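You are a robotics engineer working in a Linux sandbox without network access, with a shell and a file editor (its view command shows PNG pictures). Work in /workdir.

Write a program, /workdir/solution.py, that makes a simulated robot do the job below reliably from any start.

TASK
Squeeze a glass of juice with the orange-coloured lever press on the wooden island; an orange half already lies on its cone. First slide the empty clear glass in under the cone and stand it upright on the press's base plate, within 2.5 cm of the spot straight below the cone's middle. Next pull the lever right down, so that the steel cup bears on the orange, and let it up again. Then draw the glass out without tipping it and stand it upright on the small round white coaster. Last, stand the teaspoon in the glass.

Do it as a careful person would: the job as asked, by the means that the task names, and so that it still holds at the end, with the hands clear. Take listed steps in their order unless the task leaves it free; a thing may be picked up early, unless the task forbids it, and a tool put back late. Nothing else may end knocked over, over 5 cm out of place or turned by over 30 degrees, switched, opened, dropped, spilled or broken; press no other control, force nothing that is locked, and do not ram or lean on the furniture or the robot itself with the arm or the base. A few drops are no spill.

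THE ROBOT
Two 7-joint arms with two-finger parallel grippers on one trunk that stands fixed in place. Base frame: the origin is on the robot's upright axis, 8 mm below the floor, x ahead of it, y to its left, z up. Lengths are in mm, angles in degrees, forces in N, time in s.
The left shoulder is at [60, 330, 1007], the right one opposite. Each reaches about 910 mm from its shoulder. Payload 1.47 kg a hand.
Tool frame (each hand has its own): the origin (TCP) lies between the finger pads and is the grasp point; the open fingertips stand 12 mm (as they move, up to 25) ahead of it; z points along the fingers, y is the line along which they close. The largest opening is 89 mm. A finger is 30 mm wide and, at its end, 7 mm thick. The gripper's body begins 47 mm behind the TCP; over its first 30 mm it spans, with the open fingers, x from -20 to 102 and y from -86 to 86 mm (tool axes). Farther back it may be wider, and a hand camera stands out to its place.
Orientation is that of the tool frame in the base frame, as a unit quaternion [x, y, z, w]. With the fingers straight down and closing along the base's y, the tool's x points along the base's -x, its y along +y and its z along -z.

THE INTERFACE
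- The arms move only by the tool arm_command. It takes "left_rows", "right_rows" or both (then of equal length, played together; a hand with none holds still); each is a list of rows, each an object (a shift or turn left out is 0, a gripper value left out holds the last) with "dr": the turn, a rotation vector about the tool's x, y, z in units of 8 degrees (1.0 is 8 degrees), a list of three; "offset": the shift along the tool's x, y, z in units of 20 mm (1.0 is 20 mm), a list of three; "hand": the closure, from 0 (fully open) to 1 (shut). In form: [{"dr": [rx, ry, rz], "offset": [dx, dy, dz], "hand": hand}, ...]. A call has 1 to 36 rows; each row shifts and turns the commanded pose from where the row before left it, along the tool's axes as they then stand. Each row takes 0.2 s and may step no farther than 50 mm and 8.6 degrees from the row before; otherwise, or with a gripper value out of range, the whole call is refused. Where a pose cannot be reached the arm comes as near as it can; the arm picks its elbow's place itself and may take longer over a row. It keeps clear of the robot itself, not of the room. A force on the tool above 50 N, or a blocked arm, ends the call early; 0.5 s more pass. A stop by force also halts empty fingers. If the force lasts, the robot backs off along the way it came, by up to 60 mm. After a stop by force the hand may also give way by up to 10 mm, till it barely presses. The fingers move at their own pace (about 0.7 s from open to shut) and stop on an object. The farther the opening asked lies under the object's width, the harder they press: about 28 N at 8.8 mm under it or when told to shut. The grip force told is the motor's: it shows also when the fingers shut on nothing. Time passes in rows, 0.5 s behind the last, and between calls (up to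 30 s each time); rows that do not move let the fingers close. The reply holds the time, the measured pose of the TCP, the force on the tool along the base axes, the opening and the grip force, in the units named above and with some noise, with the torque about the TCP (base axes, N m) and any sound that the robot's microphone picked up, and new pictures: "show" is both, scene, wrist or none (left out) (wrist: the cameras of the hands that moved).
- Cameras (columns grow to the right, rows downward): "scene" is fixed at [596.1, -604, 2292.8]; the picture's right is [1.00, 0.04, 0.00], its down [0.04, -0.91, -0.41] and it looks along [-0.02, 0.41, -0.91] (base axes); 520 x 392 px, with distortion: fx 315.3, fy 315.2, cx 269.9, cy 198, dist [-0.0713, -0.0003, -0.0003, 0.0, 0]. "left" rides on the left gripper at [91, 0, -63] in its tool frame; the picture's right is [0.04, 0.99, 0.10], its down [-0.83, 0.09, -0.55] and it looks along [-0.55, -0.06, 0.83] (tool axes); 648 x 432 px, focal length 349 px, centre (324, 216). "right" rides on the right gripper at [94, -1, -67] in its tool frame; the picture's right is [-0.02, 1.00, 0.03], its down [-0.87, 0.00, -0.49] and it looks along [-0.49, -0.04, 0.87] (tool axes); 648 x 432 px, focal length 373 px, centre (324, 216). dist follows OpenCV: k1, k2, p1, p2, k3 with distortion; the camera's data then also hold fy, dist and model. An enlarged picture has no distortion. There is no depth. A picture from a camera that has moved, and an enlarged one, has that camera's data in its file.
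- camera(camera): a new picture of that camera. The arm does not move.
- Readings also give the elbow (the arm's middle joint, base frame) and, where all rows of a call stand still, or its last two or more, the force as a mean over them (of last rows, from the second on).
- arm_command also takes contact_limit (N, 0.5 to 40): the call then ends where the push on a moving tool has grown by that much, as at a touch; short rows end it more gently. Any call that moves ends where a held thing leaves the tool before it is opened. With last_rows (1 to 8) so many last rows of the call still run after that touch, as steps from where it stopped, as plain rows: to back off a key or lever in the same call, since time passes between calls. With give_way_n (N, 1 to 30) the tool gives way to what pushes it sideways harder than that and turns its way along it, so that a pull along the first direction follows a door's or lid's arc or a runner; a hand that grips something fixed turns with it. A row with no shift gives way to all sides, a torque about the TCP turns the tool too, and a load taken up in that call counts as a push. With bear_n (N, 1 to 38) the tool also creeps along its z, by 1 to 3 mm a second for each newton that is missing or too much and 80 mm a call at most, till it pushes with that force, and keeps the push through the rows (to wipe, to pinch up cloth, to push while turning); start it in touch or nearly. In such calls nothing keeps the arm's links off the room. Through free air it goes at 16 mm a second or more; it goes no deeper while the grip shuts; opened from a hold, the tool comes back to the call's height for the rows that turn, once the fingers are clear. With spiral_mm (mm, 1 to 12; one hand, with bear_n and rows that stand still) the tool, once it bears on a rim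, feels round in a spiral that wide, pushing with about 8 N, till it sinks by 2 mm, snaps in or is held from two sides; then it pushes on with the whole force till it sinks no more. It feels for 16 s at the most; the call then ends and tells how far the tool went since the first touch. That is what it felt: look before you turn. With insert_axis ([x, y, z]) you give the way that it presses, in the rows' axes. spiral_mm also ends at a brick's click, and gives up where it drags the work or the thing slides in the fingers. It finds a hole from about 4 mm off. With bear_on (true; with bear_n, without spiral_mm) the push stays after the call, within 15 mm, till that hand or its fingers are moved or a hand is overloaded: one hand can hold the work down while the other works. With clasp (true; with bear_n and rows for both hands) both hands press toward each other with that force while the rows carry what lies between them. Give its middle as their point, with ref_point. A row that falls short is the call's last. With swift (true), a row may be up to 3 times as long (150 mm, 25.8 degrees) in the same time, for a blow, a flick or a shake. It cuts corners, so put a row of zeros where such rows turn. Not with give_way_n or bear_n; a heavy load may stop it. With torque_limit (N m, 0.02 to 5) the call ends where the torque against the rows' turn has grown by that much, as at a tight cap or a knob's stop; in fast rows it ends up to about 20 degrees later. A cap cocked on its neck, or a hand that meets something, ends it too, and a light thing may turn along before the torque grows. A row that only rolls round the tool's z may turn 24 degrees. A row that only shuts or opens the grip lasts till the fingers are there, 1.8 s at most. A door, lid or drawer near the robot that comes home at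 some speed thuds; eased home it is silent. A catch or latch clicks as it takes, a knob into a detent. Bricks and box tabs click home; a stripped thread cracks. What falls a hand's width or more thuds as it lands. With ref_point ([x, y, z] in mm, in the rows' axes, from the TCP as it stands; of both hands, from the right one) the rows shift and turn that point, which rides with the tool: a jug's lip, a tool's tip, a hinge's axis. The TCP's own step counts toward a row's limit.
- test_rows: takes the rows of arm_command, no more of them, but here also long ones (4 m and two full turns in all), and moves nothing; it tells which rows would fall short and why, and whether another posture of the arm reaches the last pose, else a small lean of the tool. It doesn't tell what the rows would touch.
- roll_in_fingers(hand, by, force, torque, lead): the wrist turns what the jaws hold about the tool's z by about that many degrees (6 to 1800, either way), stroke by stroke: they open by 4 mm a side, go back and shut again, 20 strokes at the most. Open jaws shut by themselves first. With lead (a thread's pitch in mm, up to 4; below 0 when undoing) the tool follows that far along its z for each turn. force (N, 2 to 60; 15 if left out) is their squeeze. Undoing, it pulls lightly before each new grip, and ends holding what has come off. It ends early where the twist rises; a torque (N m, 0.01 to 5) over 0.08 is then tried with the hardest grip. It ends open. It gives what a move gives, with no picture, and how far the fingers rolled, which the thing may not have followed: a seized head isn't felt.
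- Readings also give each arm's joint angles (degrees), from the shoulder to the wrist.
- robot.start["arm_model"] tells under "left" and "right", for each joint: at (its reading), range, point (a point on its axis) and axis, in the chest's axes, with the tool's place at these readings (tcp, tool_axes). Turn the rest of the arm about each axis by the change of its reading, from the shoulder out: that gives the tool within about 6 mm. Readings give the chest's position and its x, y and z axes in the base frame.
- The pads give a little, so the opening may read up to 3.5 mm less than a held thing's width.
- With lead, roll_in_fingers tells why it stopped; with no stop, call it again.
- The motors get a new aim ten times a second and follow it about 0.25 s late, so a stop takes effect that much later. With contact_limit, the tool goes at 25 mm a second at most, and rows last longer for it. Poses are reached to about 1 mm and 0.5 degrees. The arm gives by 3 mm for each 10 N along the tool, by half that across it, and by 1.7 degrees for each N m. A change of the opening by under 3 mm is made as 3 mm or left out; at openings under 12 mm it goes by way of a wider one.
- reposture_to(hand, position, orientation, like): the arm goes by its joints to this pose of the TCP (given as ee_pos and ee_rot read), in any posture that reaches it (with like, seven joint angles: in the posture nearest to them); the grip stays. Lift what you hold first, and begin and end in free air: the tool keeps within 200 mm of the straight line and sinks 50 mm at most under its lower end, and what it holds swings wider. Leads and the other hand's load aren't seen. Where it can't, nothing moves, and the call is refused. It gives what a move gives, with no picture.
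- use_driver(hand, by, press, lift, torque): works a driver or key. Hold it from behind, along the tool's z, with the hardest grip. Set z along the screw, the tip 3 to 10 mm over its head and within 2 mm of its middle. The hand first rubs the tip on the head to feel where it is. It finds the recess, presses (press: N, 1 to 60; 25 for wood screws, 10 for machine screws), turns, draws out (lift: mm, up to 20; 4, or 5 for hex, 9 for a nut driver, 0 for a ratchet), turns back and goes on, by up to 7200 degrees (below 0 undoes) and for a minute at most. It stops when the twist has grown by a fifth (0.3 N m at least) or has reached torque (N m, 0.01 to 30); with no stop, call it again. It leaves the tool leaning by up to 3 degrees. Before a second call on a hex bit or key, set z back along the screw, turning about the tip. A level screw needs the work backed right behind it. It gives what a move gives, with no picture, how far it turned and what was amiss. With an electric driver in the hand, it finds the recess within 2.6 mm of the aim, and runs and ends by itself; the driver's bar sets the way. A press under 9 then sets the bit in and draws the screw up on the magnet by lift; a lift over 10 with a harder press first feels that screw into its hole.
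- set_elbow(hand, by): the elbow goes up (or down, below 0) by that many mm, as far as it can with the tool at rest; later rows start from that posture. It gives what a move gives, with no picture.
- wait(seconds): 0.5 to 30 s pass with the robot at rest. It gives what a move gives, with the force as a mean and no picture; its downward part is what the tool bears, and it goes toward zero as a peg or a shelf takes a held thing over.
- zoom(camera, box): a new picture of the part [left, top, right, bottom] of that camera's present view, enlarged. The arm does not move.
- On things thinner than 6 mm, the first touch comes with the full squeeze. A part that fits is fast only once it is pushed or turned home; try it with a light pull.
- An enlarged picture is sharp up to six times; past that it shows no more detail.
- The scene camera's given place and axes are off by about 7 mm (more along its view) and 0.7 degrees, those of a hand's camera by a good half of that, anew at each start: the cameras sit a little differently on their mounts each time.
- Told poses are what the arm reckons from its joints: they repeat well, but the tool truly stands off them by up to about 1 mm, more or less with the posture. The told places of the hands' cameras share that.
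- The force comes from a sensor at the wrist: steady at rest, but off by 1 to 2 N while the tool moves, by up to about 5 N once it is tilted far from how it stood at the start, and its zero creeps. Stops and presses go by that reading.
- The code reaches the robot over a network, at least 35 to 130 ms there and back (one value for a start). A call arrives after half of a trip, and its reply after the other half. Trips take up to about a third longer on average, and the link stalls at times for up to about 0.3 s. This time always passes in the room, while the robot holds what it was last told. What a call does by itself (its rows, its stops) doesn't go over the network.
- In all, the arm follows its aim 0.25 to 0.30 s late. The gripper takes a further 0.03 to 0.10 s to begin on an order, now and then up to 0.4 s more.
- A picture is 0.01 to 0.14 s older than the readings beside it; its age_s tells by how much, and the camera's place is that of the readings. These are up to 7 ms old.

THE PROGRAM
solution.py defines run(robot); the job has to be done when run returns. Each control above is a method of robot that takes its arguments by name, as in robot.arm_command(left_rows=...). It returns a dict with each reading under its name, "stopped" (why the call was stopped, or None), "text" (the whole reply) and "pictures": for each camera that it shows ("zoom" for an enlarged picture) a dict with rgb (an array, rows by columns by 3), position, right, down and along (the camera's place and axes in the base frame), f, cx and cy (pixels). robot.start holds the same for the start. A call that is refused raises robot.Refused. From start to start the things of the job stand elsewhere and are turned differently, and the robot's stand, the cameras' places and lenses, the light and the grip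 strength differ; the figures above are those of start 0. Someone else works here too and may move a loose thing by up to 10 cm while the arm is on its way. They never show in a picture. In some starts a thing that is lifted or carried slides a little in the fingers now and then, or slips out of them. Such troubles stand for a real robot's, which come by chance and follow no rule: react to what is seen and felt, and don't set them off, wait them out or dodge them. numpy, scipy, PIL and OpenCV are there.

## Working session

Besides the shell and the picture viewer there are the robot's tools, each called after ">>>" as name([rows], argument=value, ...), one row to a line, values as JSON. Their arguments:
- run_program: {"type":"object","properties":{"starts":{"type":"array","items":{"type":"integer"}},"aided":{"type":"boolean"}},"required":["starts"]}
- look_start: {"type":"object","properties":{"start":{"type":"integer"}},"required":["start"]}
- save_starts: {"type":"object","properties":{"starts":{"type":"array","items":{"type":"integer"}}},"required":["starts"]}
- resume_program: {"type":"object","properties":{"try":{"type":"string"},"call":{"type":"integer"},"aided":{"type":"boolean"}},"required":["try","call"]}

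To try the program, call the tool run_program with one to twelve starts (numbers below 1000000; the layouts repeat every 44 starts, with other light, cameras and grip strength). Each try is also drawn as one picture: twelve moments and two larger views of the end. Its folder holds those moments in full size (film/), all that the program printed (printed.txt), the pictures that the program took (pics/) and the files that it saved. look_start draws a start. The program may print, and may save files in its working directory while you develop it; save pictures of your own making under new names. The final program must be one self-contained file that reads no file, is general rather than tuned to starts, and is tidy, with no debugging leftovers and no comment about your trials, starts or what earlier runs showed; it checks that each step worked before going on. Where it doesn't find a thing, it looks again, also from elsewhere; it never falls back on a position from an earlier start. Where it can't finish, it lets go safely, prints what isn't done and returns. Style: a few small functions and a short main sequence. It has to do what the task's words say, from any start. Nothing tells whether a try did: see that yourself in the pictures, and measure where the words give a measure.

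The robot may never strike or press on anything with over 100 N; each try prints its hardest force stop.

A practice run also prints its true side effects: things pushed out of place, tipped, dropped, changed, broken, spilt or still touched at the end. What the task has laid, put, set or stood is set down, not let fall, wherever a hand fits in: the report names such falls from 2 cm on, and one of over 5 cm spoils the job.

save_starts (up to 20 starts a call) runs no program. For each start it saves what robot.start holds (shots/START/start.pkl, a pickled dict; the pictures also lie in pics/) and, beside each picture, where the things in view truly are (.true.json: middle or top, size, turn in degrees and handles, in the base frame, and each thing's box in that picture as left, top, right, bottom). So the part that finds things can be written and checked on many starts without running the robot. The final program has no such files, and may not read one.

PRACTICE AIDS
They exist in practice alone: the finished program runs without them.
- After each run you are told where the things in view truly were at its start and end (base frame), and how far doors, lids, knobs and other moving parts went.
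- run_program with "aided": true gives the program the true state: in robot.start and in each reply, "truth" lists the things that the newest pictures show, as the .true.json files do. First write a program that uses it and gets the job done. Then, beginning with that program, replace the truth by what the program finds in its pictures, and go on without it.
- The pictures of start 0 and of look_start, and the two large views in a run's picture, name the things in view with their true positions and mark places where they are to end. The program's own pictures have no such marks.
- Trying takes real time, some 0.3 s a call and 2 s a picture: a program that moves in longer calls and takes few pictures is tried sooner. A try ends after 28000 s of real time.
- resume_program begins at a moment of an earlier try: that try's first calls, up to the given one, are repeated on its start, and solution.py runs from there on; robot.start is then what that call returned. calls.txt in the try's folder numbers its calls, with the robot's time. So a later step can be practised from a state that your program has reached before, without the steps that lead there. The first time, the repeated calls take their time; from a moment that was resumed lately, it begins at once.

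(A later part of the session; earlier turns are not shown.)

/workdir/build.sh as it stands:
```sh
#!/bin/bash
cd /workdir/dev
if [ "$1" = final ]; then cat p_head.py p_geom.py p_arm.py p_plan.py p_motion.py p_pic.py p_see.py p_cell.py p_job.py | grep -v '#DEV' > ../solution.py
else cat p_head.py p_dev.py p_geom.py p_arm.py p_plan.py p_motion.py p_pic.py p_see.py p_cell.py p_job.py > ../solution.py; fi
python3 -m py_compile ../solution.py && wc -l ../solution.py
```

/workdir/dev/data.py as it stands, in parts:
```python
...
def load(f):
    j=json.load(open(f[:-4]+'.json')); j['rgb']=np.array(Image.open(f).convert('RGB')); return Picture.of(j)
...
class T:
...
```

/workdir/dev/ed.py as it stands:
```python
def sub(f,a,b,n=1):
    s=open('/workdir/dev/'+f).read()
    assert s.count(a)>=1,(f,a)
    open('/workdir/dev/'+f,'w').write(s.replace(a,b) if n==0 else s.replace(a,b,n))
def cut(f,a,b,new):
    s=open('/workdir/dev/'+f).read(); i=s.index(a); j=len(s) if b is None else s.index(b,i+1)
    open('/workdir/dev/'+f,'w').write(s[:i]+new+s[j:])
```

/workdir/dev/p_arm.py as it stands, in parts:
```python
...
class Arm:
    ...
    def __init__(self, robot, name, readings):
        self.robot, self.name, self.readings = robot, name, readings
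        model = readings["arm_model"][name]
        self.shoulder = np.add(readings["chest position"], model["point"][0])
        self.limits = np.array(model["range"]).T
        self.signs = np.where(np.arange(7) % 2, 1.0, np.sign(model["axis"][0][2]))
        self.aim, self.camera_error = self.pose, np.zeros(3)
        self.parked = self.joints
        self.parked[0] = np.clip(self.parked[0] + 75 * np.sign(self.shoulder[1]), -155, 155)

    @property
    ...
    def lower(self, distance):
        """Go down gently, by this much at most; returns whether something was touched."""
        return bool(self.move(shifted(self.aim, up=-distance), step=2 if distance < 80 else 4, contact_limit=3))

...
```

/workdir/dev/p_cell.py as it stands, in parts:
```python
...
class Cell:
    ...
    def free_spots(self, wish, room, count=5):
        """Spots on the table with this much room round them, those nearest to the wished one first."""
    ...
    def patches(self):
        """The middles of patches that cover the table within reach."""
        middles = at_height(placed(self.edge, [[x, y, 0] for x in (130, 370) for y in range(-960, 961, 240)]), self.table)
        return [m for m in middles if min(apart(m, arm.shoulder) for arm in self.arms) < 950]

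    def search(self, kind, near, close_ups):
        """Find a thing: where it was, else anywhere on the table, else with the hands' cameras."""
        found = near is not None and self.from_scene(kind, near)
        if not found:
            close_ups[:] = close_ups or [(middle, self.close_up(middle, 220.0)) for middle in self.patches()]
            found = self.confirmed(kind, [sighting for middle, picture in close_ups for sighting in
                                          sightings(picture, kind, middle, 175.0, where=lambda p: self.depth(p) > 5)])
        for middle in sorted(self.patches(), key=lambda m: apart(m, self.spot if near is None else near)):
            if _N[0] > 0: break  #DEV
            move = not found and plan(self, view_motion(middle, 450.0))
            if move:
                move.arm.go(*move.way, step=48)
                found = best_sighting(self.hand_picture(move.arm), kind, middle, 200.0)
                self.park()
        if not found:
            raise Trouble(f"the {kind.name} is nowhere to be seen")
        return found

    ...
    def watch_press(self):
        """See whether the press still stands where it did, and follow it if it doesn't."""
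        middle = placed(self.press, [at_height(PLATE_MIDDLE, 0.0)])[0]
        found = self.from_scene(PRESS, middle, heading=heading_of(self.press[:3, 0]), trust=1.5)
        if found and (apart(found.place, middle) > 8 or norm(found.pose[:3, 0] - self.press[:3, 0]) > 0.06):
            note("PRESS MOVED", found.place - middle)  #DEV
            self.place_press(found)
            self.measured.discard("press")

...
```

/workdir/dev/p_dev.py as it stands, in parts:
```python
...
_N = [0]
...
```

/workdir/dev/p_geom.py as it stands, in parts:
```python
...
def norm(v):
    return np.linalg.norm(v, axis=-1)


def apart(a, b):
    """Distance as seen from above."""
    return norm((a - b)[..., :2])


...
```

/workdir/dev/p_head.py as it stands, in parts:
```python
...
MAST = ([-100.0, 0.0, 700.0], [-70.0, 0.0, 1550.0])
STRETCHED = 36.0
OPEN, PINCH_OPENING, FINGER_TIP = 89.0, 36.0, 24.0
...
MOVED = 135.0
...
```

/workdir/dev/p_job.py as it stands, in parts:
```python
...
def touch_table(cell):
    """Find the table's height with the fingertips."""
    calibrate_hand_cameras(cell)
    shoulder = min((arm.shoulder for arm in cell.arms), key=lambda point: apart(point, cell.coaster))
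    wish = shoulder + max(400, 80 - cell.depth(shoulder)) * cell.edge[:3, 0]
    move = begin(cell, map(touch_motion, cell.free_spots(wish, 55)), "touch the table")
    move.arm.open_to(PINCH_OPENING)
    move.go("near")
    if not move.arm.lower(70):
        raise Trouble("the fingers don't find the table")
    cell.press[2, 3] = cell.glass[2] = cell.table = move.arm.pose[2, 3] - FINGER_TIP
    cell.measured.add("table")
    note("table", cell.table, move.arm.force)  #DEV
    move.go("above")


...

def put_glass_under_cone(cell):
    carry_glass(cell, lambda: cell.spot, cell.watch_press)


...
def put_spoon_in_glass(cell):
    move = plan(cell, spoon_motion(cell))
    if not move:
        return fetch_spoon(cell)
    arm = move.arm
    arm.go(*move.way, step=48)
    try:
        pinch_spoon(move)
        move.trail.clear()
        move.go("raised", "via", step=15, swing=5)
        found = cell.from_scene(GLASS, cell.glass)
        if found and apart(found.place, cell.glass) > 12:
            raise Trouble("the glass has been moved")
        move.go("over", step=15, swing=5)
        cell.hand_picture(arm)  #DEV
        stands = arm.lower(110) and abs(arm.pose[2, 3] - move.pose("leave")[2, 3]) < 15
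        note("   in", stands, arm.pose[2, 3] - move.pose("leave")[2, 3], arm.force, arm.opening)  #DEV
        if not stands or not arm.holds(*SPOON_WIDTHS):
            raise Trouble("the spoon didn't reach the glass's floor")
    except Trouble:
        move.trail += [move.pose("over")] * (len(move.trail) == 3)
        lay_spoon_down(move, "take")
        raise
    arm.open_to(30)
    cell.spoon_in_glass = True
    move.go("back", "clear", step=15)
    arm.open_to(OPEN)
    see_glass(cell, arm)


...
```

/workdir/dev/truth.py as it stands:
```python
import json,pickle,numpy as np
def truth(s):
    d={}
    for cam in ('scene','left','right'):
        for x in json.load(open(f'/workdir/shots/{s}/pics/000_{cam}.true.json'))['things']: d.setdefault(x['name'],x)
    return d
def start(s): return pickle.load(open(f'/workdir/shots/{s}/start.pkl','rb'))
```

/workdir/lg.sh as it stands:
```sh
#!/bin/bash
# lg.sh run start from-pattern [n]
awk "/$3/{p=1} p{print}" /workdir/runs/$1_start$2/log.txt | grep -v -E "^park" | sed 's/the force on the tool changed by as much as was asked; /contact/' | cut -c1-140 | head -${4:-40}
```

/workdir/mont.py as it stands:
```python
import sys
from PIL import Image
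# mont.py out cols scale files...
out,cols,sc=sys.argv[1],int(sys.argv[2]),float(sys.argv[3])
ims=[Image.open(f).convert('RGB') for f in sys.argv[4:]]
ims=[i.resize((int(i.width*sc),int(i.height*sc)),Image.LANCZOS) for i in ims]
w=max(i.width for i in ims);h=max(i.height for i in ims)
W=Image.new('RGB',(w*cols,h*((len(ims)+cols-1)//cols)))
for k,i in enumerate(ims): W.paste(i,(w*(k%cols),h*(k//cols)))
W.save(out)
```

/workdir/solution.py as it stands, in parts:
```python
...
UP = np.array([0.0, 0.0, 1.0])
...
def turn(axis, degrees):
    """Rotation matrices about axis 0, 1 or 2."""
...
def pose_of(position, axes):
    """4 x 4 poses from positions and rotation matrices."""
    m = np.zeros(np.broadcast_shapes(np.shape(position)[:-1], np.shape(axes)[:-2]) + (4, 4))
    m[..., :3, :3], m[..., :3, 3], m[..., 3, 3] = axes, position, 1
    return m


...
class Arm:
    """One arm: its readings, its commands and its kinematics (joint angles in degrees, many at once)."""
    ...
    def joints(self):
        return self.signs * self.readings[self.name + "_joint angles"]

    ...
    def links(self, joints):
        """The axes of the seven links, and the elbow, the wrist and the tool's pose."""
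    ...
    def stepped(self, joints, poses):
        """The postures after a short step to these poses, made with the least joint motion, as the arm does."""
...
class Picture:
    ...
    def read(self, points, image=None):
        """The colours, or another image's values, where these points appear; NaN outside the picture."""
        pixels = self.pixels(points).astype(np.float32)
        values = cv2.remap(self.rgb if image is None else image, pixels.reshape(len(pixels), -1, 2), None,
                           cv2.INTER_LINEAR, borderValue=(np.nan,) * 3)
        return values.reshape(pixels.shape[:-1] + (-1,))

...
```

View /tmp/a.png

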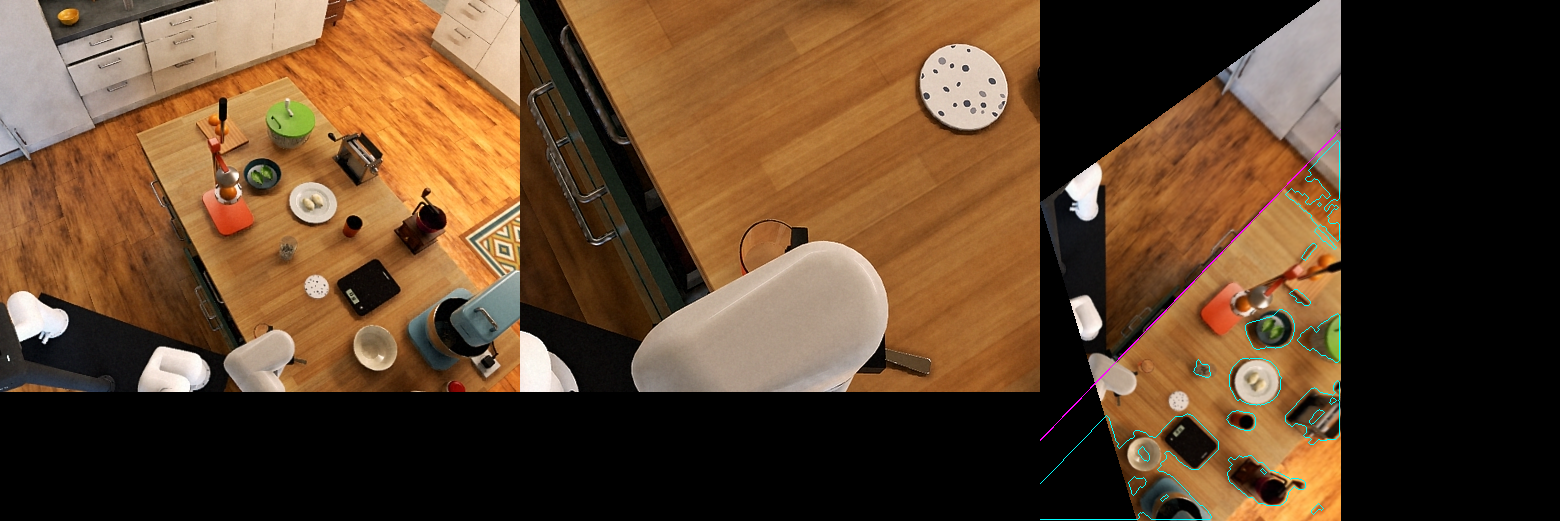

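```bash
cd /workdir && export OMP_NUM_THREADS=1 && awk '$2>330 && $2<346' runs/015_start11/calls.txt; python3 - <<'E'
exec(open('/workdir/dev/data.py').read())
for n in (0,1,2,3,12,20):
  d=start(n); print(n,np.round(d['pictures']['scene']['position']))
  for h in ('left','right'):
    a=Arm(None,h,d); q=a.joints[None]; S=pose_of(a.shoulder,np.eye(3))
    for ang in np.arange(5,121,5):
        q=a.stepped(q,(S@pose_of(0*UP,turn(2,ang*np.sign(a.shoulder[1])))@np.linalg.inv(S)@a.pose)[None])
    print('  ',h,a.joints,q[0],a.links(q[0])[1])
print(a.limits)
E
cat > /tmp/exp.py <<'E'

def run(robot):
    r=dict(robot.start)
    print('w',r['right_width'],r['right_finger_force'],r['right_ee_pos'])
    for i in range(10):
        r=robot.arm_command(right_rows=[{'offset':[0,0,-0.6]}],show='scene' if i in (0,3,9) else 'none')
        print(r['time_s'],r['stopped'],r['right_width'],r['right_finger_force'],r['right_ee_pos'][2],[(t['centre'],t.get('yaw')) for t in r.get('truth',[]) if isinstance(t,dict) and 'spoon' in str(t.get('name'))] if i in (0,3,9) else '')
        if i in (0,3,9): robot.zoom(camera='right',box=[200,250,450,431])
E
cp /tmp/exp.py solution.py
```

```text
218 330.1 s camera
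219 332.2 s arm_command
220 333.2 s arm_command
221 335.2 s arm_command
222 336.2 s arm_command
223 337.6 s arm_command
224 339.6 s arm_command
225 341.1 s arm_command
226 342.7 s arm_command
227 344.1 s arm_command
0 [ 596. -604. 2293.]
   left [-89.6 -52.4  32.6  96.6  32.  126.3 132. ] [-17.5 -72.6  18.1  89.1  46.1 155.6  91.5] [-187.6  425.1 1142.2]
   right [  65.1  -41.9  -29.8   98.9  -21.9  117.2 -148.4] [  -0.3  -66.7  -26.    92.7  -42.8  143.6 -107.9] [-190.6 -351.9 1166.3]
1 [ 396. -274. 2244.]
   left [-89.5 -52.4  32.6  96.8  31.9 126.2 132.1] [-17.5 -72.7  18.1  89.4  45.9 155.6  91.6] [-187.9  424.7 1142. ]
   right [  65.2  -41.8  -29.8   98.9  -21.9  117.2 -148.4] [  -0.2  -66.7  -26.1   92.8  -42.8  143.6 -107.9] [-190.6 -352.6 1166.4]
2 [ 407.  -19. 2287.]
   left [-89.6 -52.3  32.6  96.8  32.  126.3 132. ] [-17.6 -72.6  18.2  89.3  46.  155.6  91.5] [-187.5  425.7 1142.1]
   right [  65.3  -41.8  -30.    98.8  -21.8  117.3 -148.2] [  -0.2  -66.6  -26.2   92.6  -42.7  143.7 -107.8] [-190.3 -352.2 1166.6]
3 [ 208. -241. 2287.]
   left [-89.6 -52.4  32.6  96.9  32.  126.3 132.1] [-17.6 -72.6  18.2  89.4  46.  155.7  91.5] [-187.5  425.6 1142.2]
   right [  65.1  -41.9  -29.8   98.8  -21.9  117.2 -148.4] [  -0.2  -66.6  -26.1   92.7  -42.8  143.6 -108. ] [-190.4 -352.  1166.7]
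12 [  -8. -550. 2303.]
   left [-89.4 -52.4  32.7  96.6  31.8 126.1 132. ] [-17.3 -72.7  18.1  89.3  46.  155.4  91.4] [-187.9  424.5 1141.9]
   right [  65.1  -41.8  -29.8   98.8  -21.9  117.2 -148.4] [  -0.3  -66.6  -26.    92.7  -42.8  143.6 -107.9] [-190.2 -351.8 1166.6]
20 [ 488. -300. 2264.]
   left [-89.4 -52.4  32.7  96.7  32.  126.2 132.1] [-17.3 -72.7  18.2  89.3  46.1 155.6  91.6] [-187.9  424.3 1142. ]
   right [  65.1  -41.8  -29.8   98.8  -21.9  117.2 -148.4] [  -0.3  -66.7  -26.    92.7  -42.8  143.6 -107.9] [-190.3 -351.9 1166.5]
[[-175. -116. -175.   -3. -175.  -95. -175.]
 [ 175.  118.  175.  181.  175.  178.  175.]]
```

>>> resume_program(try="015_start11", call=223, aided=true)

```text
start 11: the program ran to its end; ended at 347 s after 13 calls; force stops 0; side effects: none; picture: runs/016_start11/film.png
truly, at the start (base frame, mm): juice glass middle [618.0, -117.0, 942.0], turned -93.0 degrees; citrus press cup stand top [715.0, 293.0, 917.0], turned 143.0 degrees; citrus press lever middle [793.0, 343.0, 1413.0], turned to -0.0 degrees (shut 0.0, open 85.0); coaster middle [835.0, -227.0, 902.0], turned 42.0 degrees; teaspoon middle [633.0, -255.0, 902.0], turned -115.0 degrees; juice glass top [618.0, -117.0, 908.0], turned -93.0 degrees; citrus press cup middle [719.0, 298.0, 1192.0], slid to 0.0 (shut 0.0, open 78.0); orange half middle [715.0, 293.0, 1089.0], turned 73.0 degrees
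truly, at the end (base frame, mm): juice glass middle [839.0, -226.0, 948.0], turned -104.0 degrees; citrus press cup stand top [715.0, 293.0, 917.0], turned 143.0 degrees; citrus press lever middle [793.0, 343.0, 1413.0], turned to -0.0 degrees (shut 0.0, open 85.0); coaster middle [835.0, -227.0, 902.0], turned 42.0 degrees; teaspoon middle [632.0, -251.0, 902.0], turned -116.0 degrees; juice glass top [839.0, -226.0, 914.0], turned -104.0 degrees; rice beaker middle [933.0, -62.0, 949.0], turned 68.0 degrees; spice drawer middle [743.0, -24.0, 744.0], slid to 0.0 (shut 0.0, open 360.0)
truly, parts that move: citrus press lever turns from 0 (shut) to 85 (open) degrees: -0 at the start, -0 to 85 on the way, -0 at the end; citrus press cup slides from 0 (shut) to 78 (open) mm: 0 at the start, 0 to 77 on the way, 0 at the end; kitchen scale tare button slides from 0 (shut) to 2 (open) mm: -0 at the start, -0 to -0 on the way, -0 at the end; utensil drawer slides from 0 (shut) to 360 (open) mm: 0 at the start, 0 to 0 on the way, 0 at the end; spice drawer slides from 0 (shut) to 360 (open) mm: 0 at the start, 0 to 0 on the way, 0 at the end; cutlery drawer slides from 0 (shut) to 360 (open) mm: 0 at the start, 0 to 0 on the way, 0 at the end
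w 13.1 27.1 [651.4, -213.0, 924.9]
338.4 None 13.1 26.6 936.1 [([631.0, -254.0, 914.0], -116.0)]
339.4 None 13.1 26.7 947.3 
340.2 None 13.1 27.7 960.0 
341.2 None 13.1 26.4 972.6 [([631.0, -254.0, 950.0], -116.0)]
342.2 stopped in row 1 (right hand): the held thing left the tool; the commanded pose is now the measured one 0.0 22.1 984.2 
343.1 None 0.0 21.3 995.7 
343.9 None 0.0 22.0 1007.6 
344.7 None 0.0 21.2 1019.9 
345.6 None 0.0 22.1 1031.5 
346.4 None 0.0 22.4 1043.3 [([632.0, -251.0, 902.0], -116.0)]
```

```bash
cd /workdir && python3 - <<'E'
exec(open('dev/ed.py').read())
sub('p_arm.py','''        self.parked = self.joints
        self.parked[0] = np.clip(self.parked[0] + 75 * np.sign(self.shoulder[1]), -155, 155)
''','''        self.parked = self.joints
        self.parked[0] += PARK_SWING * np.sign(self.shoulder[1])
''')
sub('p_head.py','STRETCHED = 36.0','STRETCHED, PARK_SWING = 36.0, 105.0')
sub('p_job.py','stands = arm.lower(110)','stands = arm.lower(122)')
sub('p_job.py','cell.free_spots(wish, 55)), "touch the table")','cell.free_spots(wish, 110, 3) + cell.free_spots(wish, 60)), "touch the table")')
sub('p_cell.py','''        for middle in sorted(self.patches(), key=lambda m: apart(m, self.spot if near is None else near)):
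            if _N[0] > 0: break  #DEV
''','''        for middle in sorted(self.patches(), key=lambda m: apart(m, 0 * UP if near is None else near)):
''')
E
./build.sh
```

```text
1380 ../solution.py
```

>>> run_program(starts=[12,14,15,16,17,18,19,20])

```text
start 12: the program ran to its end; ended at 325 s after 215 calls; force stops 0; side effects: none; picture: runs/017_start12/film.png
truly, at the start (base frame, mm): juice glass middle [331.0, -538.0, 935.0], turned 180.0 degrees; citrus press cup stand top [733.0, -268.0, 910.0], turned 133.0 degrees; citrus press lever middle [818.0, -232.0, 1406.0], turned to -0.0 degrees (shut 0.0, open 85.0); coaster middle [506.0, -713.0, 895.0], turned 162.0 degrees; teaspoon middle [205.0, -676.0, 895.0], turned 92.0 degrees; juice glass top [331.0, -538.0, 901.0], turned 180.0 degrees; citrus press cup middle [737.0, -264.0, 1185.0], slid to 0.0 (shut 0.0, open 78.0); orange half middle [733.0, -268.0, 1082.0], turned 63.0 degrees
truly, at the end (base frame, mm): juice glass middle [506.0, -714.0, 941.0], turned 150.0 degrees; citrus press cup stand top [733.0, -268.0, 910.0], turned 133.0 degrees; citrus press lever middle [818.0, -232.0, 1406.0], turned to -0.0 degrees (shut 0.0, open 85.0); coaster middle [506.0, -713.0, 895.0], turned 162.0 degrees; teaspoon middle [507.0, -702.0, 959.0], turned -94.0 degrees; juice glass top [506.0, -714.0, 907.0], turned 150.0 degrees
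truly, parts that move: citrus press lever turns from 0 (shut) to 85 (open) degrees: -0 at the start, -0 to 85 on the way, -0 at the end; citrus press cup slides from 0 (shut) to 78 (open) mm: 0 at the start, 0 to 77 on the way, 0 at the end; utensil drawer slides from 0 (shut) to 360 (open) mm: 31.7 at the start, 31.7 to 31.7 on the way, 31.7 at the end; spice drawer slides from 0 (shut) to 360 (open) mm: 0 at the start, 0 to 0 on the way, 0 at the end; kitchen scale tare button slides from 0 (shut) to 2 (open) mm: -0 at the start, -0 to -0 on the way, -0 at the end; cutlery drawer slides from 0 (shut) to 360 (open) mm: 32.1 at the start, 32.1 to 32.1 on the way, 32.1 at the end; wrap drawer slides from 0 (shut) to 360 (open) mm: 0 at the start, 0 to 0 on the way, 0 at the end
The job is done.

start 14: the program ran to its end; ended at 318 s after 205 calls; force stops 0; side effects: none; picture: runs/017_start14/film.png
truly, at the start (base frame, mm): juice glass middle [485.0, -616.0, 952.0], turned 89.0 degrees; citrus press cup stand top [691.0, -336.0, 925.0], turned 103.0 degrees; citrus press lever middle [782.0, -348.0, 1420.0], turned to -0.0 degrees (shut 0.0, open 85.0); coaster middle [409.0, -805.0, 910.0], turned -101.0 degrees; teaspoon middle [278.0, -581.0, 910.0], turned 15.0 degrees; juice glass top [485.0, -616.0, 916.0], turned 89.0 degrees; citrus press cup middle [697.0, -334.0, 1200.0], slid to 0.0 (shut 0.0, open 78.0); orange half middle [691.0, -336.0, 1097.0], turned 33.0 degrees
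truly, at the end (base frame, mm): juice glass middle [413.0, -810.0, 957.0], turned 73.0 degrees; citrus press cup stand top [690.0, -336.0, 925.0], turned 103.0 degrees; citrus press lever middle [782.0, -348.0, 1420.0], turned to -0.0 degrees (shut 0.0, open 85.0); coaster middle [409.0, -805.0, 910.0], turned -101.0 degrees; teaspoon middle [412.0, -822.0, 976.0], turned 85.0 degrees; juice glass top [413.0, -810.0, 921.0], turned 73.0 degrees
truly, parts that move: citrus press lever turns from 0 (shut) to 85 (open) degrees: -0 at the start, -0 to 85 on the way, -0 at the end; citrus press cup slides from 0 (shut) to 78 (open) mm: 0 at the start, 0 to 77 on the way, 0 at the end; utensil drawer slides from 0 (shut) to 360 (open) mm: 44.3 at the start, 44.3 to 44.3 on the way, 44.3 at the end; wrap drawer slides from 0 (shut) to 360 (open) mm: 44.4 at the start, 44.4 to 44.4 on the way, 44.4 at the end; spice drawer slides from 0 (shut) to 360 (open) mm: 0 at the start, 0 to 0 on the way, 0 at the end; kitchen scale tare button slides from 0 (shut) to 2 (open) mm: -0 at the start, -0 to -0 on the way, -0 at the end
The job is done.

start 15: the program ran to its end; ended at 300 s after 211 calls; force stops 0; side effects: none; picture: runs/017_start15/film.png
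truly, at the start (base frame, mm): juice glass middle [499.0, -665.0, 949.0], turned 47.0 degrees; citrus press cup stand top [652.0, -535.0, 923.0], turned 112.0 degrees; citrus press lever middle [745.0, -532.0, 1418.0], turned to -0.0 degrees (shut 0.0, open 85.0); coaster middle [220.0, -826.0, 907.0], turned 166.0 degrees; teaspoon middle [94.0, -900.0, 908.0], turned 144.0 degrees; juice glass top [499.0, -665.0, 913.0], turned 47.0 degrees; citrus press cup middle [658.0, -533.0, 1197.0], slid to 0.0 (shut 0.0, open 78.0); orange half middle [652.0, -535.0, 1095.0], turned 42.0 degrees
truly, at the end (base frame, mm): juice glass middle [217.0, -828.0, 955.0], turned 44.0 degrees; citrus press cup stand top [652.0, -535.0, 923.0], turned 112.0 degrees; citrus press lever middle [745.0, -532.0, 1418.0], turned to -0.0 degrees (shut 0.0, open 85.0); coaster middle [220.0, -826.0, 907.0], turned 166.0 degrees; teaspoon middle [214.0, -829.0, 981.0], turned -107.0 degrees; juice glass top [217.0, -828.0, 919.0], turned 44.0 degrees
truly, parts that move: citrus press lever turns from 0 (shut) to 85 (open) degrees: -0 at the start, -0 to 85 on the way, -0 at the end; citrus press cup slides from 0 (shut) to 78 (open) mm: 0 at the start, 0 to 77 on the way, 0 at the end; spice drawer slides from 0 (shut) to 360 (open) mm: 0 at the start, 0 to 0 on the way, 0 at the end; baking drawer slides from 0 (shut) to 360 (open) mm: 71.4 at the start, 71.4 to 71.4 on the way, 71.4 at the end; utensil drawer slides from 0 (shut) to 360 (open) mm: 0 at the start, 0 to 0 on the way, 0 at the end; kitchen scale tare button slides from 0 (shut) to 2 (open) mm: -0 at the start, -0 to -0 on the way, -0 at the end; wrap drawer slides from 0 (shut) to 360 (open) mm: 0 at the start,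 0 to 0 on the way, 0 at the end
The job is done.

start 16: the program ran to its end; ended at 330 s after 214 calls; force stops 0; side effects: none; picture: runs/017_start16/film.png
truly, at the start (base frame, mm): juice glass middle [521.0, -99.0, 945.0], turned -112.0 degrees; citrus press cup stand top [669.0, 132.0, 920.0], turned 156.0 degrees; citrus press lever middle [733.0, 199.0, 1416.0], turned to -0.0 degrees (shut 0.0, open 85.0); coaster middle [565.0, -262.0, 905.0], turned 34.0 degrees; teaspoon middle [651.0, -392.0, 905.0], turned 157.0 degrees; juice glass top [521.0, -99.0, 911.0], turned -112.0 degrees; citrus press cup middle [671.0, 138.0, 1195.0], slid to 0.0 (shut 0.0, open 78.0); orange half middle [669.0, 132.0, 1092.0], turned 86.0 degrees
truly, at the end (base frame, mm): juice glass middle [565.0, -261.0, 951.0], turned -131.0 degrees; citrus press lever middle [733.0, 199.0, 1416.0], turned to -0.0 degrees (shut 0.0, open 85.0); coaster middle [565.0, -262.0, 905.0], turned 34.0 degrees; teaspoon middle [570.0, -273.0, 969.0], turned 114.0 degrees
truly, parts that move: citrus press lever turns from 0 (shut) to 85 (open) degrees: -0 at the start, -0 to 85 on the way, -0 at the end; citrus press cup slides from 0 (shut) to 78 (open) mm: 0 at the start, 0 to 77 on the way, 0 at the end; utensil drawer slides from 0 (shut) to 360 (open) mm: 0 at the start, 0 to 0 on the way, 0 at the end; wrap drawer slides from 0 (shut) to 360 (open) mm: 0 at the start, 0 to 0 on the way, 0 at the end; spice drawer slides from 0 (shut) to 360 (open) mm: 0 at the start, 0 to 0 on the way, 0 at the end; kitchen scale tare button slides from 0 (shut) to 2 (open) mm: -0 at the start, -0 to -0 on the way, -0 at the end
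The job is done.

start 17: the program ran to its end; ended at 348 s after 218 calls; force stops 0; side effects: none; picture: runs/017_start17/film.png
truly, at the start (base frame, mm): juice glass middle [543.0, 27.0, 949.0], turned -25.0 degrees; citrus press cup stand top [658.0, 308.0, 923.0], turned 171.0 degrees; citrus press lever middle [704.0, 389.0, 1419.0], turned to -0.0 degrees (shut 0.0, open 85.0); coaster middle [641.0, -320.0, 908.0], turned -25.0 degrees; teaspoon middle [610.0, -134.0, 908.0], turned 161.0 degrees; juice glass top [543.0, 27.0, 914.0], turned -25.0 degrees; citrus press cup middle [659.0, 314.0, 1198.0], slid to 0.0 (shut 0.0, open 78.0); orange half middle [658.0, 308.0, 1095.0], turned 101.0 degrees; citrus press middle [662.0, 328.0, 1092.0], turned -9.0 degrees
truly, at the end (base frame, mm): juice glass middle [641.0, -320.0, 955.0], turned 22.0 degrees; citrus press cup stand top [658.0, 308.0, 923.0], turned 171.0 degrees; citrus press lever middle [704.0, 389.0, 1419.0], turned to -0.0 degrees (shut 0.0, open 85.0); coaster middle [641.0, -320.0, 908.0], turned -25.0 degrees; teaspoon middle [645.0, -332.0, 974.0], turned 109.0 degrees; juice glass top [641.0, -320.0, 920.0], turned 22.0 degrees
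truly, parts that move: citrus press lever turns from 0 (shut) to 85 (open) degrees: -0 at the start, -0 to 84.8 on the way, -0 at the end; citrus press cup slides from 0 (shut) to 78 (open) mm: 0 at the start, 0 to 76.8 on the way, 0 at the end; utensil drawer slides from 0 (shut) to 360 (open) mm: 63.1 at the start, 63.1 to 63.1 on the way, 63.1 at the end; wrap drawer slides from 0 (shut) to 360 (open) mm: 0 at the start, 0 to 0 on the way, 0 at the end; spice drawer slides from 0 (shut) to 360 (open) mm: 0 at the start, 0 to 0 on the way, 0 at the end; kitchen scale tare button slides from 0 (shut) to 2 (open) mm: -0 at the start, -0 to -0 on the way, -0 at the end
The job is done.

start 18: the program ran to its end; ended at 422 s after 265 calls; force stops 0; side effects: none; picture: runs/017_start18/film.png
truly, at the start (base frame, mm): juice glass middle [731.0, -219.0, 944.0], turned 160.0 degrees; citrus press cup stand top [711.0, 215.0, 920.0], turned 140.0 degrees; citrus press lever middle [791.0, 261.0, 1415.0], turned to -0.0 degrees (shut 0.0, open 85.0); coaster middle [600.0, -392.0, 905.0], turned -46.0 degrees; teaspoon middle [780.0, -318.0, 905.0], turned -17.0 degrees; juice glass top [731.0, -219.0, 910.0], turned 160.0 degrees; citrus press cup middle [715.0, 219.0, 1195.0], slid to 0.0 (shut 0.0, open 78.0); orange half middle [711.0, 215.0, 1092.0], turned 70.0 degrees
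truly, at the end (base frame, mm): juice glass middle [606.0, -393.0, 949.0], turned -170.0 degrees; citrus press cup stand top [711.0, 215.0, 920.0], turned 140.0 degrees; citrus press lever middle [791.0, 261.0, 1415.0], turned to -0.0 degrees (shut 0.0, open 85.0); coaster middle [600.0, -392.0, 905.0], turned -46.0 degrees; teaspoon middle [610.0, -390.0, 974.0], turned 57.0 degrees; juice glass top [606.0, -393.0, 916.0], turned -170.0 degrees
truly, parts that move: citrus press lever turns from 0 (shut) to 85 (open) degrees: -0 at the start, -0 to 85 on the way, -0 at the end; citrus press cup slides from 0 (shut) to 78 (open) mm: 0 at the start, 0 to 77 on the way, 0 at the end; utensil drawer slides from 0 (shut) to 360 (open) mm: 0 at the start, 0 to 0 on the way, 0 at the end; kitchen scale tare button slides from 0 (shut) to 2 (open) mm: -0 at the start, -0 to -0 on the way, -0 at the end; wrap drawer slides from 0 (shut) to 360 (open) mm: 0 at the start, 0 to 0 on the way, 0 at the end; cutlery drawer slides from 0 (shut) to 360 (open) mm: 51.5 at the start, 51.5 to 51.5 on the way, 51.5 at the end; spice drawer slides from 0 (shut) to 360 (open) mm: 0 at the start, 0 to 0 on the way, 0 at the end
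The job is done.

start 19: the program ran to its end; ended at 360 s after 252 calls; force stops 0; side effects: none; picture: runs/017_start19/film.png
truly, at the start (base frame, mm): juice glass middle [369.0, -580.0, 948.0], turned 38.0 degrees; citrus press cup stand top [635.0, -460.0, 924.0], turned 127.0 degrees; citrus press lever middle [724.0, -433.0, 1420.0], turned to -0.0 degrees (shut 0.0, open 85.0); coaster middle [304.0, -722.0, 909.0], turned 118.0 degrees; teaspoon middle [194.0, -955.0, 909.0], turned 65.0 degrees; juice glass top [369.0, -580.0, 914.0], turned 38.0 degrees; citrus press cup middle [640.0, -456.0, 1199.0], slid to 0.0 (shut 0.0, open 78.0); orange half middle [635.0, -460.0, 1096.0], turned 57.0 degrees; citrus press middle [651.0, -448.0, 1093.0], turned -53.0 degrees
truly, at the end (base frame, mm): juice glass middle [302.0, -721.0, 954.0], turned 14.0 degrees; citrus press cup stand top [635.0, -460.0, 924.0], turned 127.0 degrees; citrus press lever middle [724.0, -433.0, 1420.0], turned to -0.0 degrees (shut 0.0, open 85.0); coaster middle [304.0, -722.0, 909.0], turned 118.0 degrees; teaspoon middle [300.0, -733.0, 971.0], turned 78.0 degrees; juice glass top [302.0, -721.0, 920.0], turned 14.0 degrees
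truly, parts that move: citrus press lever turns from 0 (shut) to 85 (open) degrees: -0 at the start, -0 to 85 on the way, -0 at the end; citrus press cup slides from 0 (shut) to 78 (open) mm: 0 at the start, 0 to 77 on the way, 0 at the end; utensil drawer slides from 0 (shut) to 360 (open) mm: 0 at the start, 0 to 0 on the way, 0 at the end; wrap drawer slides from 0 (shut) to 360 (open) mm: 71.9 at the start, 71.9 to 71.9 on the way, 71.9 at the end; spice drawer slides from 0 (shut) to 360 (open) mm: 0 at the start, 0 to 0 on the way, 0 at the end; kitchen scale tare button slides from 0 (shut) to 2 (open) mm: -0 at the start, -0 to -0 on the way, -0 at the end; mixer whisk turns from 0 (shut) to 180 (open) degrees: -0 at the start, -0 to -0 on the way, -0 at the end
The job is done.

start 20: the program ran to its end; ended at 338 s after 211 calls; force stops 0; side effects: none; picture: runs/017_start20/film.png
truly, at the start (base frame, mm): juice glass middle [633.0, 76.0, 953.0], turned -125.0 degrees; citrus press cup stand top [663.0, 253.0, 928.0], turned 152.0 degrees; citrus press lever middle [732.0, 315.0, 1423.0], turned to -0.0 degrees (shut 0.0, open 85.0); coaster middle [761.0, -232.0, 913.0], turned 129.0 degrees; teaspoon middle [610.0, -102.0, 913.0], turned -155.0 degrees; juice glass top [633.0, 76.0, 918.0], turned -125.0 degrees; citrus press cup middle [666.0, 259.0, 1203.0], slid to 0.0 (shut 0.0, open 78.0); orange half middle [663.0, 253.0, 1100.0], turned 82.0 degrees; citrus press middle [672.0, 271.0, 1097.0], turned -28.0 degrees
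truly, at the end (base frame, mm): juice glass middle [764.0, -232.0, 959.0], turned 169.0 degrees; citrus press cup stand top [663.0, 253.0, 928.0], turned 152.0 degrees; citrus press lever middle [732.0, 315.0, 1423.0], turned to -0.0 degrees (shut 0.0, open 85.0); coaster middle [761.0, -232.0, 913.0], turned 129.0 degrees; teaspoon middle [766.0, -230.0, 984.0], turned 30.0 degrees; juice glass top [764.0, -232.0, 924.0], turned 169.0 degrees
truly, parts that move: citrus press lever turns from 0 (shut) to 85 (open) degrees: -0 at the start, -0 to 85 on the way, -0 at the end; citrus press cup slides from 0 (shut) to 78 (open) mm: 0 at the start, 0 to 77 on the way, 0 at the end; utensil drawer slides from 0 (shut) to 360 (open) mm: 0 at the start, 0 to 0 on the way, 0 at the end; kitchen scale tare button slides from 0 (shut) to 2 (open) mm: -0 at the start, -0 to -0 on the way, -0 at the end; spice drawer slides from 0 (shut) to 360 (open) mm: 33.4 at the start, 33.4 to 33.4 on the way, 33.4 at the end; baking drawer slides from 0 (shut) to 360 (open) mm: 68.1 at the start, 68.1 to 68.1 on the way, 68.1 at the end
The job is done.
```

```bash
cd /workdir && export OMP_NUM_THREADS=1 && cat > summ.py <<'E'
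import sys,re,glob
exec(open('/workdir/dev/data.py').read())
def vec(s): return np.array([float(x) for x in s.split()])
for d in sorted(glob.glob(f'/workdir/runs/{sys.argv[1]}_start*'),key=lambda s:int(s.split('start')[1])):
    n=int(d.split('start')[1]); L=open(d+'/log.txt').read()
    steps=re.split(r'^STEP ',L,flags=re.M); out=[]
    try: t=T(n)
    except Exception: t=None
    for s in steps[1:]:
        name=s.split()[0]
        g=re.findall(r'see glass hand \[([^\]]*)\] off \[([^\]]*)\].*score ([\d.]+)',s)
        plan_=re.findall(r'^plan \w+ (\w)\w+ ([\d.]+) (\d+)',s,flags=re.M); pl=''.join(f'{a}{c}{"!" if k!="400" else ""}' for a,c,k in plan_)+'N'*s.count('NOPLAN')
        if name.startswith('put_glass'):
            w=[float(x) for x in re.findall(r'(?:lifted|out|via|entry|over) \[[^\]]*\] w ([\d.]+)',s)] or [0]; dn=re.findall(r'down (\w+) ([-\d.]+)',s)
            e=''
            if t and g and 'cone' in name: e=' err%.0f'%apart(vec(g[-1][0]),t.press[:3,3])
            out.append(f"{name[-4:]}:{pl}{e} off{'/'.join('%.0f'%norm(vec(x[1])) for x in g)} sc{min([x[2] for x in g] or ['-'])} dw{max(w)-min(w):.1f} dn{','.join(b+('' if a=='True' else 'F') for a,b in dn)}")
        if name=='squeeze':
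            l=re.findall(r'lever [\d.]+ ([\d.]+) push ([-\d.]+)',s); out.append(f"lev:{pl} {l[-1][0]}@{l[-1][1]}" if l else 'lev:none')
        if 'spoon' in name: out.append(f"sp:{pl} in{re.findall(r' in \w+ ([-\d.]+)',s)} sc{min(re.findall(r'see spoon hand.*score ([\d.]+)',s) or ['-'])}".replace("'",""))
    mv=[(k,int(norm(vec(o)))) for k,o,sc in re.findall(r'see (glass|coaster|spoon) \w+ \[[^\]]*\] off \[([^\]]*)\].*score ([\d.]+)',L[L.index('STEP'):] if 'STEP' in L else '') if norm(vec(o))>38 and float(sc)>.36]
    print(n,' | '.join(out),mv or '','PM'*L.count('PRESS MOVED'),'T'*L.count('TROUBLE'))
E
python3 summ.py 015; python3 summ.py 017; cat dev/offline.py
```

```text
8 cone:r3.1 err5 off4/2/1 sc0.52 dw0.0 dn1.0 | lev:l3.6 85.3@41.2 | ster:r2.6 off1/1/1 sc0.54 dw0.0 dn0.5 | sp:r1.7 in[6, 28, -1.3] sc0.73   
9 cone:l3.7 err2 off8/1/3 sc0.54 dw0.0 dn-2.5 | lev:l2.3 85.3@39.3 | ster:r3.4 off3/6/0/3 sc0.27 dw0.0 dn2.6 | sp:r2.3 in[6, -2.4, 8] sc0.74 | sp:r2.3 in[7, 28, -3.2] sc0.72   T
10 cone:r2.8 err2 off5/1/1 sc0.50 dw0.0 dn-0.5 | lev:l3.1 85.0@39.2 | ster:r3.0 off0/1/2 sc0.59 dw0.0 dn0.6 | sp:r2.9 in[7, 28, 1.5] sc0.24   
11 cone:l2.8 err5 off3/0/2 sc0.54 dw0.6 dn1.7 | lev:l4.9 84.9@39.8 | ster:l3.1N off1/2/2 sc0.56 dw1.3 dn-0.6 | ster:r1.7 off5/2/4 sc0.49 dw0.0 dn2.1 | sp:r2.0 in[7, 8, 8] sc0.75 | sp:r2.1 in[8, 28, -2.7] sc0.74   T
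12    T
13 cone:r3.0 err8 off6/2/2 sc0.51 dw0.0 dn0.1 | lev:l2.3 84.9@38.6 | ster:l2.9 off2/2/1 sc0.50 dw0.0 dn0.4 | sp:r2.2 in[7, 28, -1.7] sc0.43   
12 cone:r3.3 err8 off5/3/1 sc0.53 dw0.0 dn0.0 | lev:r5.3 85.4@38.2 | ster:r4.2 off4/3/0 sc0.33 dw0.4 dn15.1 | sp:r2.1 in[6, 30, -2.1] sc0.53   
14 cone:r3.2 err2 off7/1/4 sc0.44 dw0.0 dn0.3 | lev:r4.6 85.1@37.8 | ster:r3.5 off2/0/3 sc0.37 dw0.0 dn0.1 | sp:r2.2 in[7, 28, 1.6] sc0.26 [('spoon', 52)] PM 
15 cone:r3.2 err10 off3/1/0 sc0.47 dw1.2 dn10.7 | lev:r6.0 85.0@39.0 | ster:r2.6 off4/4/1 sc0.40 dw0.0 dn1.2 | sp:r2.8 in[7, 30, -3.0] sc0.79   
16 cone:r2.6 err8 off5/2/4 sc0.47 dw0.0 dn-0.6 | lev:l3.3 85.2@38.5 | ster:r2.1 off2/1/3 sc0.38 dw0.0 dn-0.2 | sp:r3.4 in[7, 30, -1.7] sc0.87   
17 cone:l3.0 err7 off5/70/15/4/2 sc0.05 dw0.0 dn0.4 | lev:l2.4 84.8@38.4 | ster:r3.0 off2/1/1 sc0.49 dw0.6 dn6.6 | sp:r2.4 in[8, 28, 2.0] sc0.37 [('glass', 122)]  
18 cone:r3.6 err5 off12/1/5 sc0.49 dw0.0 dn1.0 | lev:l3.7 85.7@39.0 | ster:r3.6 off3/2/2 sc0.53 dw0.0 dn0.9 | sp:r2.8N in[8, 8] sc0.60 | sp:r1.7 in[7, 29, 0.9] sc0.78  PMPMPM 
19 cone:r2.7 err10 off1/99/1/2 sc0.42 dw0.0 dn0.2 | lev:r3.8 86.1@39.9 | ster:r2.2 off0/3/2 sc0.59 dw0.0 dn-1.0 | sp:r6.6N in[8, 7] sc0.25 | sp:r2.0 in[7, 29, -1.5] sc0.21 [('glass', 98)]  
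20 cone:r2.7 err5 off6/3/0 sc0.37 dw0.0 dn0.3 | lev:l3.4 85.2@39.9 | ster:r3.5 off4/3/3 sc0.47 dw0.4 dn1.1 | sp:r4.1 in[7, 29, -2.7] sc0.94   
exec(open('/workdir/dev/data.py').read())
cv2.setNumThreads(1); os.chdir('/tmp')
note=lambda *a:print(*[str(x).replace('_motion','') for x in a[(a[0]=='plan'):(6 if a[1:2]==('lever_motion',) else 4)]],end='; ') if a[0]!='park' or a[2]=='inf' else 0
class R: pass
def sim(arm,*poses,**k):
    q=arm.joints[None]
    for g in poses:
        for p in between(arm.tool(q),g[None],15,4): q=arm.stepped(q,p)
    arm.readings[arm.name+'_joint angles']=q[0]*arm.signs; t=arm.tool(q[0]); arm.aim=t
    arm.readings[arm.name+'_ee_pos']=t[:3,3]; arm.readings[arm.name+'_ee_rot']=Rotation.from_matrix(t[:3,:3]).as_quat()
Arm.move=sim
def make(n):
    r=R(); r.start=start(n); c=Cell(r); t=T(n)
    c.table,c.press,c.glass,c.coaster,c.spoon_length=t.table,t.press,t.glass,t.coaster,t.spoon_length; c.spoon=pose_of(t.spoon_mid,t.spoon[:3,:3])
    mid=placed(t.press,[[0,20,0]])[0]; s=max(sightings(c.scene,PRESS,mid,60,heading_of(t.press[:3,0]),2),key=lambda s:s.score); c.scene.eye+=mid-s.place
    view=c.scene.from_above(c.table*UP,MAP_RADIUS,MAP_PITCH); places=raster(c.table*UP,MAP_RADIUS,MAP_PITCH)
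    c.edge=table_edge(view,places,c.press); c.map_clutter(view,places); return c
def do(c,ms):
    try: m=begin(c,ms,'')
    except Trouble: print('FAIL!!',end=' ');return
    legs=m.motion(m.arm,m.choice)[0]; sim(m.arm,*[p[0] for p,_ in legs.values()]); return m
def carry(c,goal):
    for k in range(3):
        m=do(c,[glass_motion(c,lambda s=s:s) for s in [goal]+c.free_spots(c.edge[:3,3]+130*c.edge[:3,0],60)])
        if not m: break
        c.glass=c.ground(shifted(m.pose('leave'),GRIP_AHEAD)[:3,3]); c.park()
        if apart(c.glass,goal)<10: return
    c.glass=goal
if __name__=='__main__':
  for n in map(int,sys.argv[1:]):
    t0=time.time(); c=make(n);print(n,end=': '); c.park()
    sh=min((a.shoulder for a in c.arms),key=lambda p:apart(p,c.coaster))
    do(c,map(touch_motion,c.free_spots(sh+max(400,80-c.depth(sh))*c.edge[:3,0],55))); c.park()
    do(c,[view_motion(c.press[:3,3]+20*UP,d,heading_of(c.press[:3,0])+90) for d in (400,500)]); c.park()
    carry(c,c.spot); do(c,[lever_motion(c)]); c.park(); carry(c,c.coaster)
    for k in range(3):
        m=plan(c,spoon_motion(c))
        if m: break
        mid=c.spoon[:3,3]; sh=min((a.shoulder for a in c.arms),key=lambda p:apart(p,mid))
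        m=do(c,[fetch_motion(c,s) for s in c.free_spots(mid+(sh-mid)*(1-480/apart(sh,mid)),55)])
        if not m: break
        c.spoon=m.pose('leave')@np.linalg.inv(m.pose('take'))@c.spoon; c.park()
    print('%.0fs'%(time.time()-t0),flush=True)
```

```bash
cd /workdir && export OMP_NUM_THREADS=1 && sed -i "s/r' in \\\\w+ /r'   in [TF]\\\\w+ /" summ.py && ./lg.sh 017 17 "STEP put_glass_under" 14; ./lg.sh 017 15 "STEP put_glass_under" 21 | tail -15; cat >> dev/data.py <<'E'
def held(run):
    "hand pictures taken with the camera low and level (glass work)"
    out=[]
    for f in sorted(glob.glob(f'/workdir/runs/{run}/pics/*_left.json')+glob.glob(f'/workdir/runs/{run}/pics/*_right.json')):
        j=json.load(open(f))
        if j['position'][2]<1095 and j['along'][2]>-0.68: out.append(f[:-5]+'.png')
    return out
E
python3 - <<'E'
exec(open('/workdir/dev/data.py').read())
for r in ('017_start12','017_start15','017_start17'): print([os.path.basename(f) for f in held(r)])
E
```

```text
STEP put_glass_under_cone 84.0
plan glass_motion left 3.0 400 [0.58, 0.56, 0.72, 0.07, 0.4, 0.87]
      see glass hand [542.6  27.2 905.1] off [-2.8  3.6] h 0.0 size 1.011 score 0.60
   near [475.1 -16.3 973.4] w 88.8 F [ 1.6 -0.6 -1.9]
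      see glass hand [523.2  94.  905.1] off [-19.5  66.8] h 0.0 size 1.036 score 0.05
      see glass scene [530.1 -94.2 905.1] off [ -12.6 -121.4] h 0.0 size 1.037 score 0.56
   near [453.3 -75.7 972.8] w 88.8 F [ 0.9  1.5 -1.6]
      see glass hand [537.8 -81.6 905.1] off [ 7.7 12.6] h 0.0 size 1.016 score 0.53
   near [460.4 -65.5 973.2] w 88.8 F [ 1.1  2.3 -2. ]
      see glass hand [534.1 -81.1 905.1] off [-3.6  0.5] h 0.0 size 1.040 score 0.50
   take [530.1 -81.4 964.5] w 88.8 F [ 0.8  1.7 -2. ]
   grip 64.4 25.5 [ 1.1  1.6 -2. ]
   lifted [529.7 -81.7 991.1] w 64.4 F [ 1.4  1.8 -3.7]
   out [529.7 -81.6 991.2] w 64.4 F [ 1.5  1.7 -3.7]
   grip 64.8 28.2 [-0.9  0.8 -0.1]
   lifted [ 494.5 -667.6  990.1] w 64.8 F [-0.6  0.6 -2.1]
   out [ 494.7 -667.7  990.9] w 64.8 F [-0.7  1.  -2. ]
   via [ 560.6 -586.   989.7] w 64.8 F [-0.5  0.5 -1.8]
      see press scene [ 720.4 -509.3  905.1] off [52.9 21.9] h -67.9 size 0.989 score 0.11
   entry [ 590.3 -607.1  994.4] w 64.8 F [-0.2  0.7 -1.5]
   entry [ 590.2 -607.2  994.5] w 64.8 F [ 0.   0.6 -1.5]
      see press scene [ 678.1 -527.1  905.1] off [10.6  4.1] h -67.3 size 0.992 score 0.21
   entry [ 590.2 -607.3  994.4] w 64.8 F [-0.1  0.7 -1.5]
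   over [ 642.8 -546.2  991.8] w 66.0 F [-0.6  0.   2.7]
      > 93.2 ['stopped in row 3 (right hand): contact']
   down True 10.7 [0.2 0.5 0.7]
      see glass hand [ 645.4 -542.7  923.1] off [-0.   0.5] h 0.0 size 1.007 score 0.47
      see press scene [ 668.5 -530.7  905.1] off [1.  0.4] h -67.6 size 0.988 score 0.42
      see coaster scene [ 222.8 -828.5  905.1] off [ 0. -0.] h 0.0 size 0.992 score 0.83
['066_right.png', '071_right.png', '084_right.png', '190_right.png', '194_right.png', '206_right.png', '233_right.png', '240_right.png']
['061_right.png', '066_right.png', '077_right.png', '185_right.png', '189_right.png', '201_right.png']
['069_left.png', '072_left.png', '075_left.png', '080_left.png', '091_left.png', '192_right.png', '196_right.png', '208_right.png', '234_right.png', '241_right.png']
```

```bash
cd /workdir/runs && python3 ../mont.py /tmp/a.png 3 0.8 017_start12/pics/194_right.png 017_start15/pics/066_right.png 017_start17/pics/196_right.png 017_start12/pics/206_right.png 017_start15/pics/077_right.png 017_start17/pics/208_right.png
```

```text
(no output)
```

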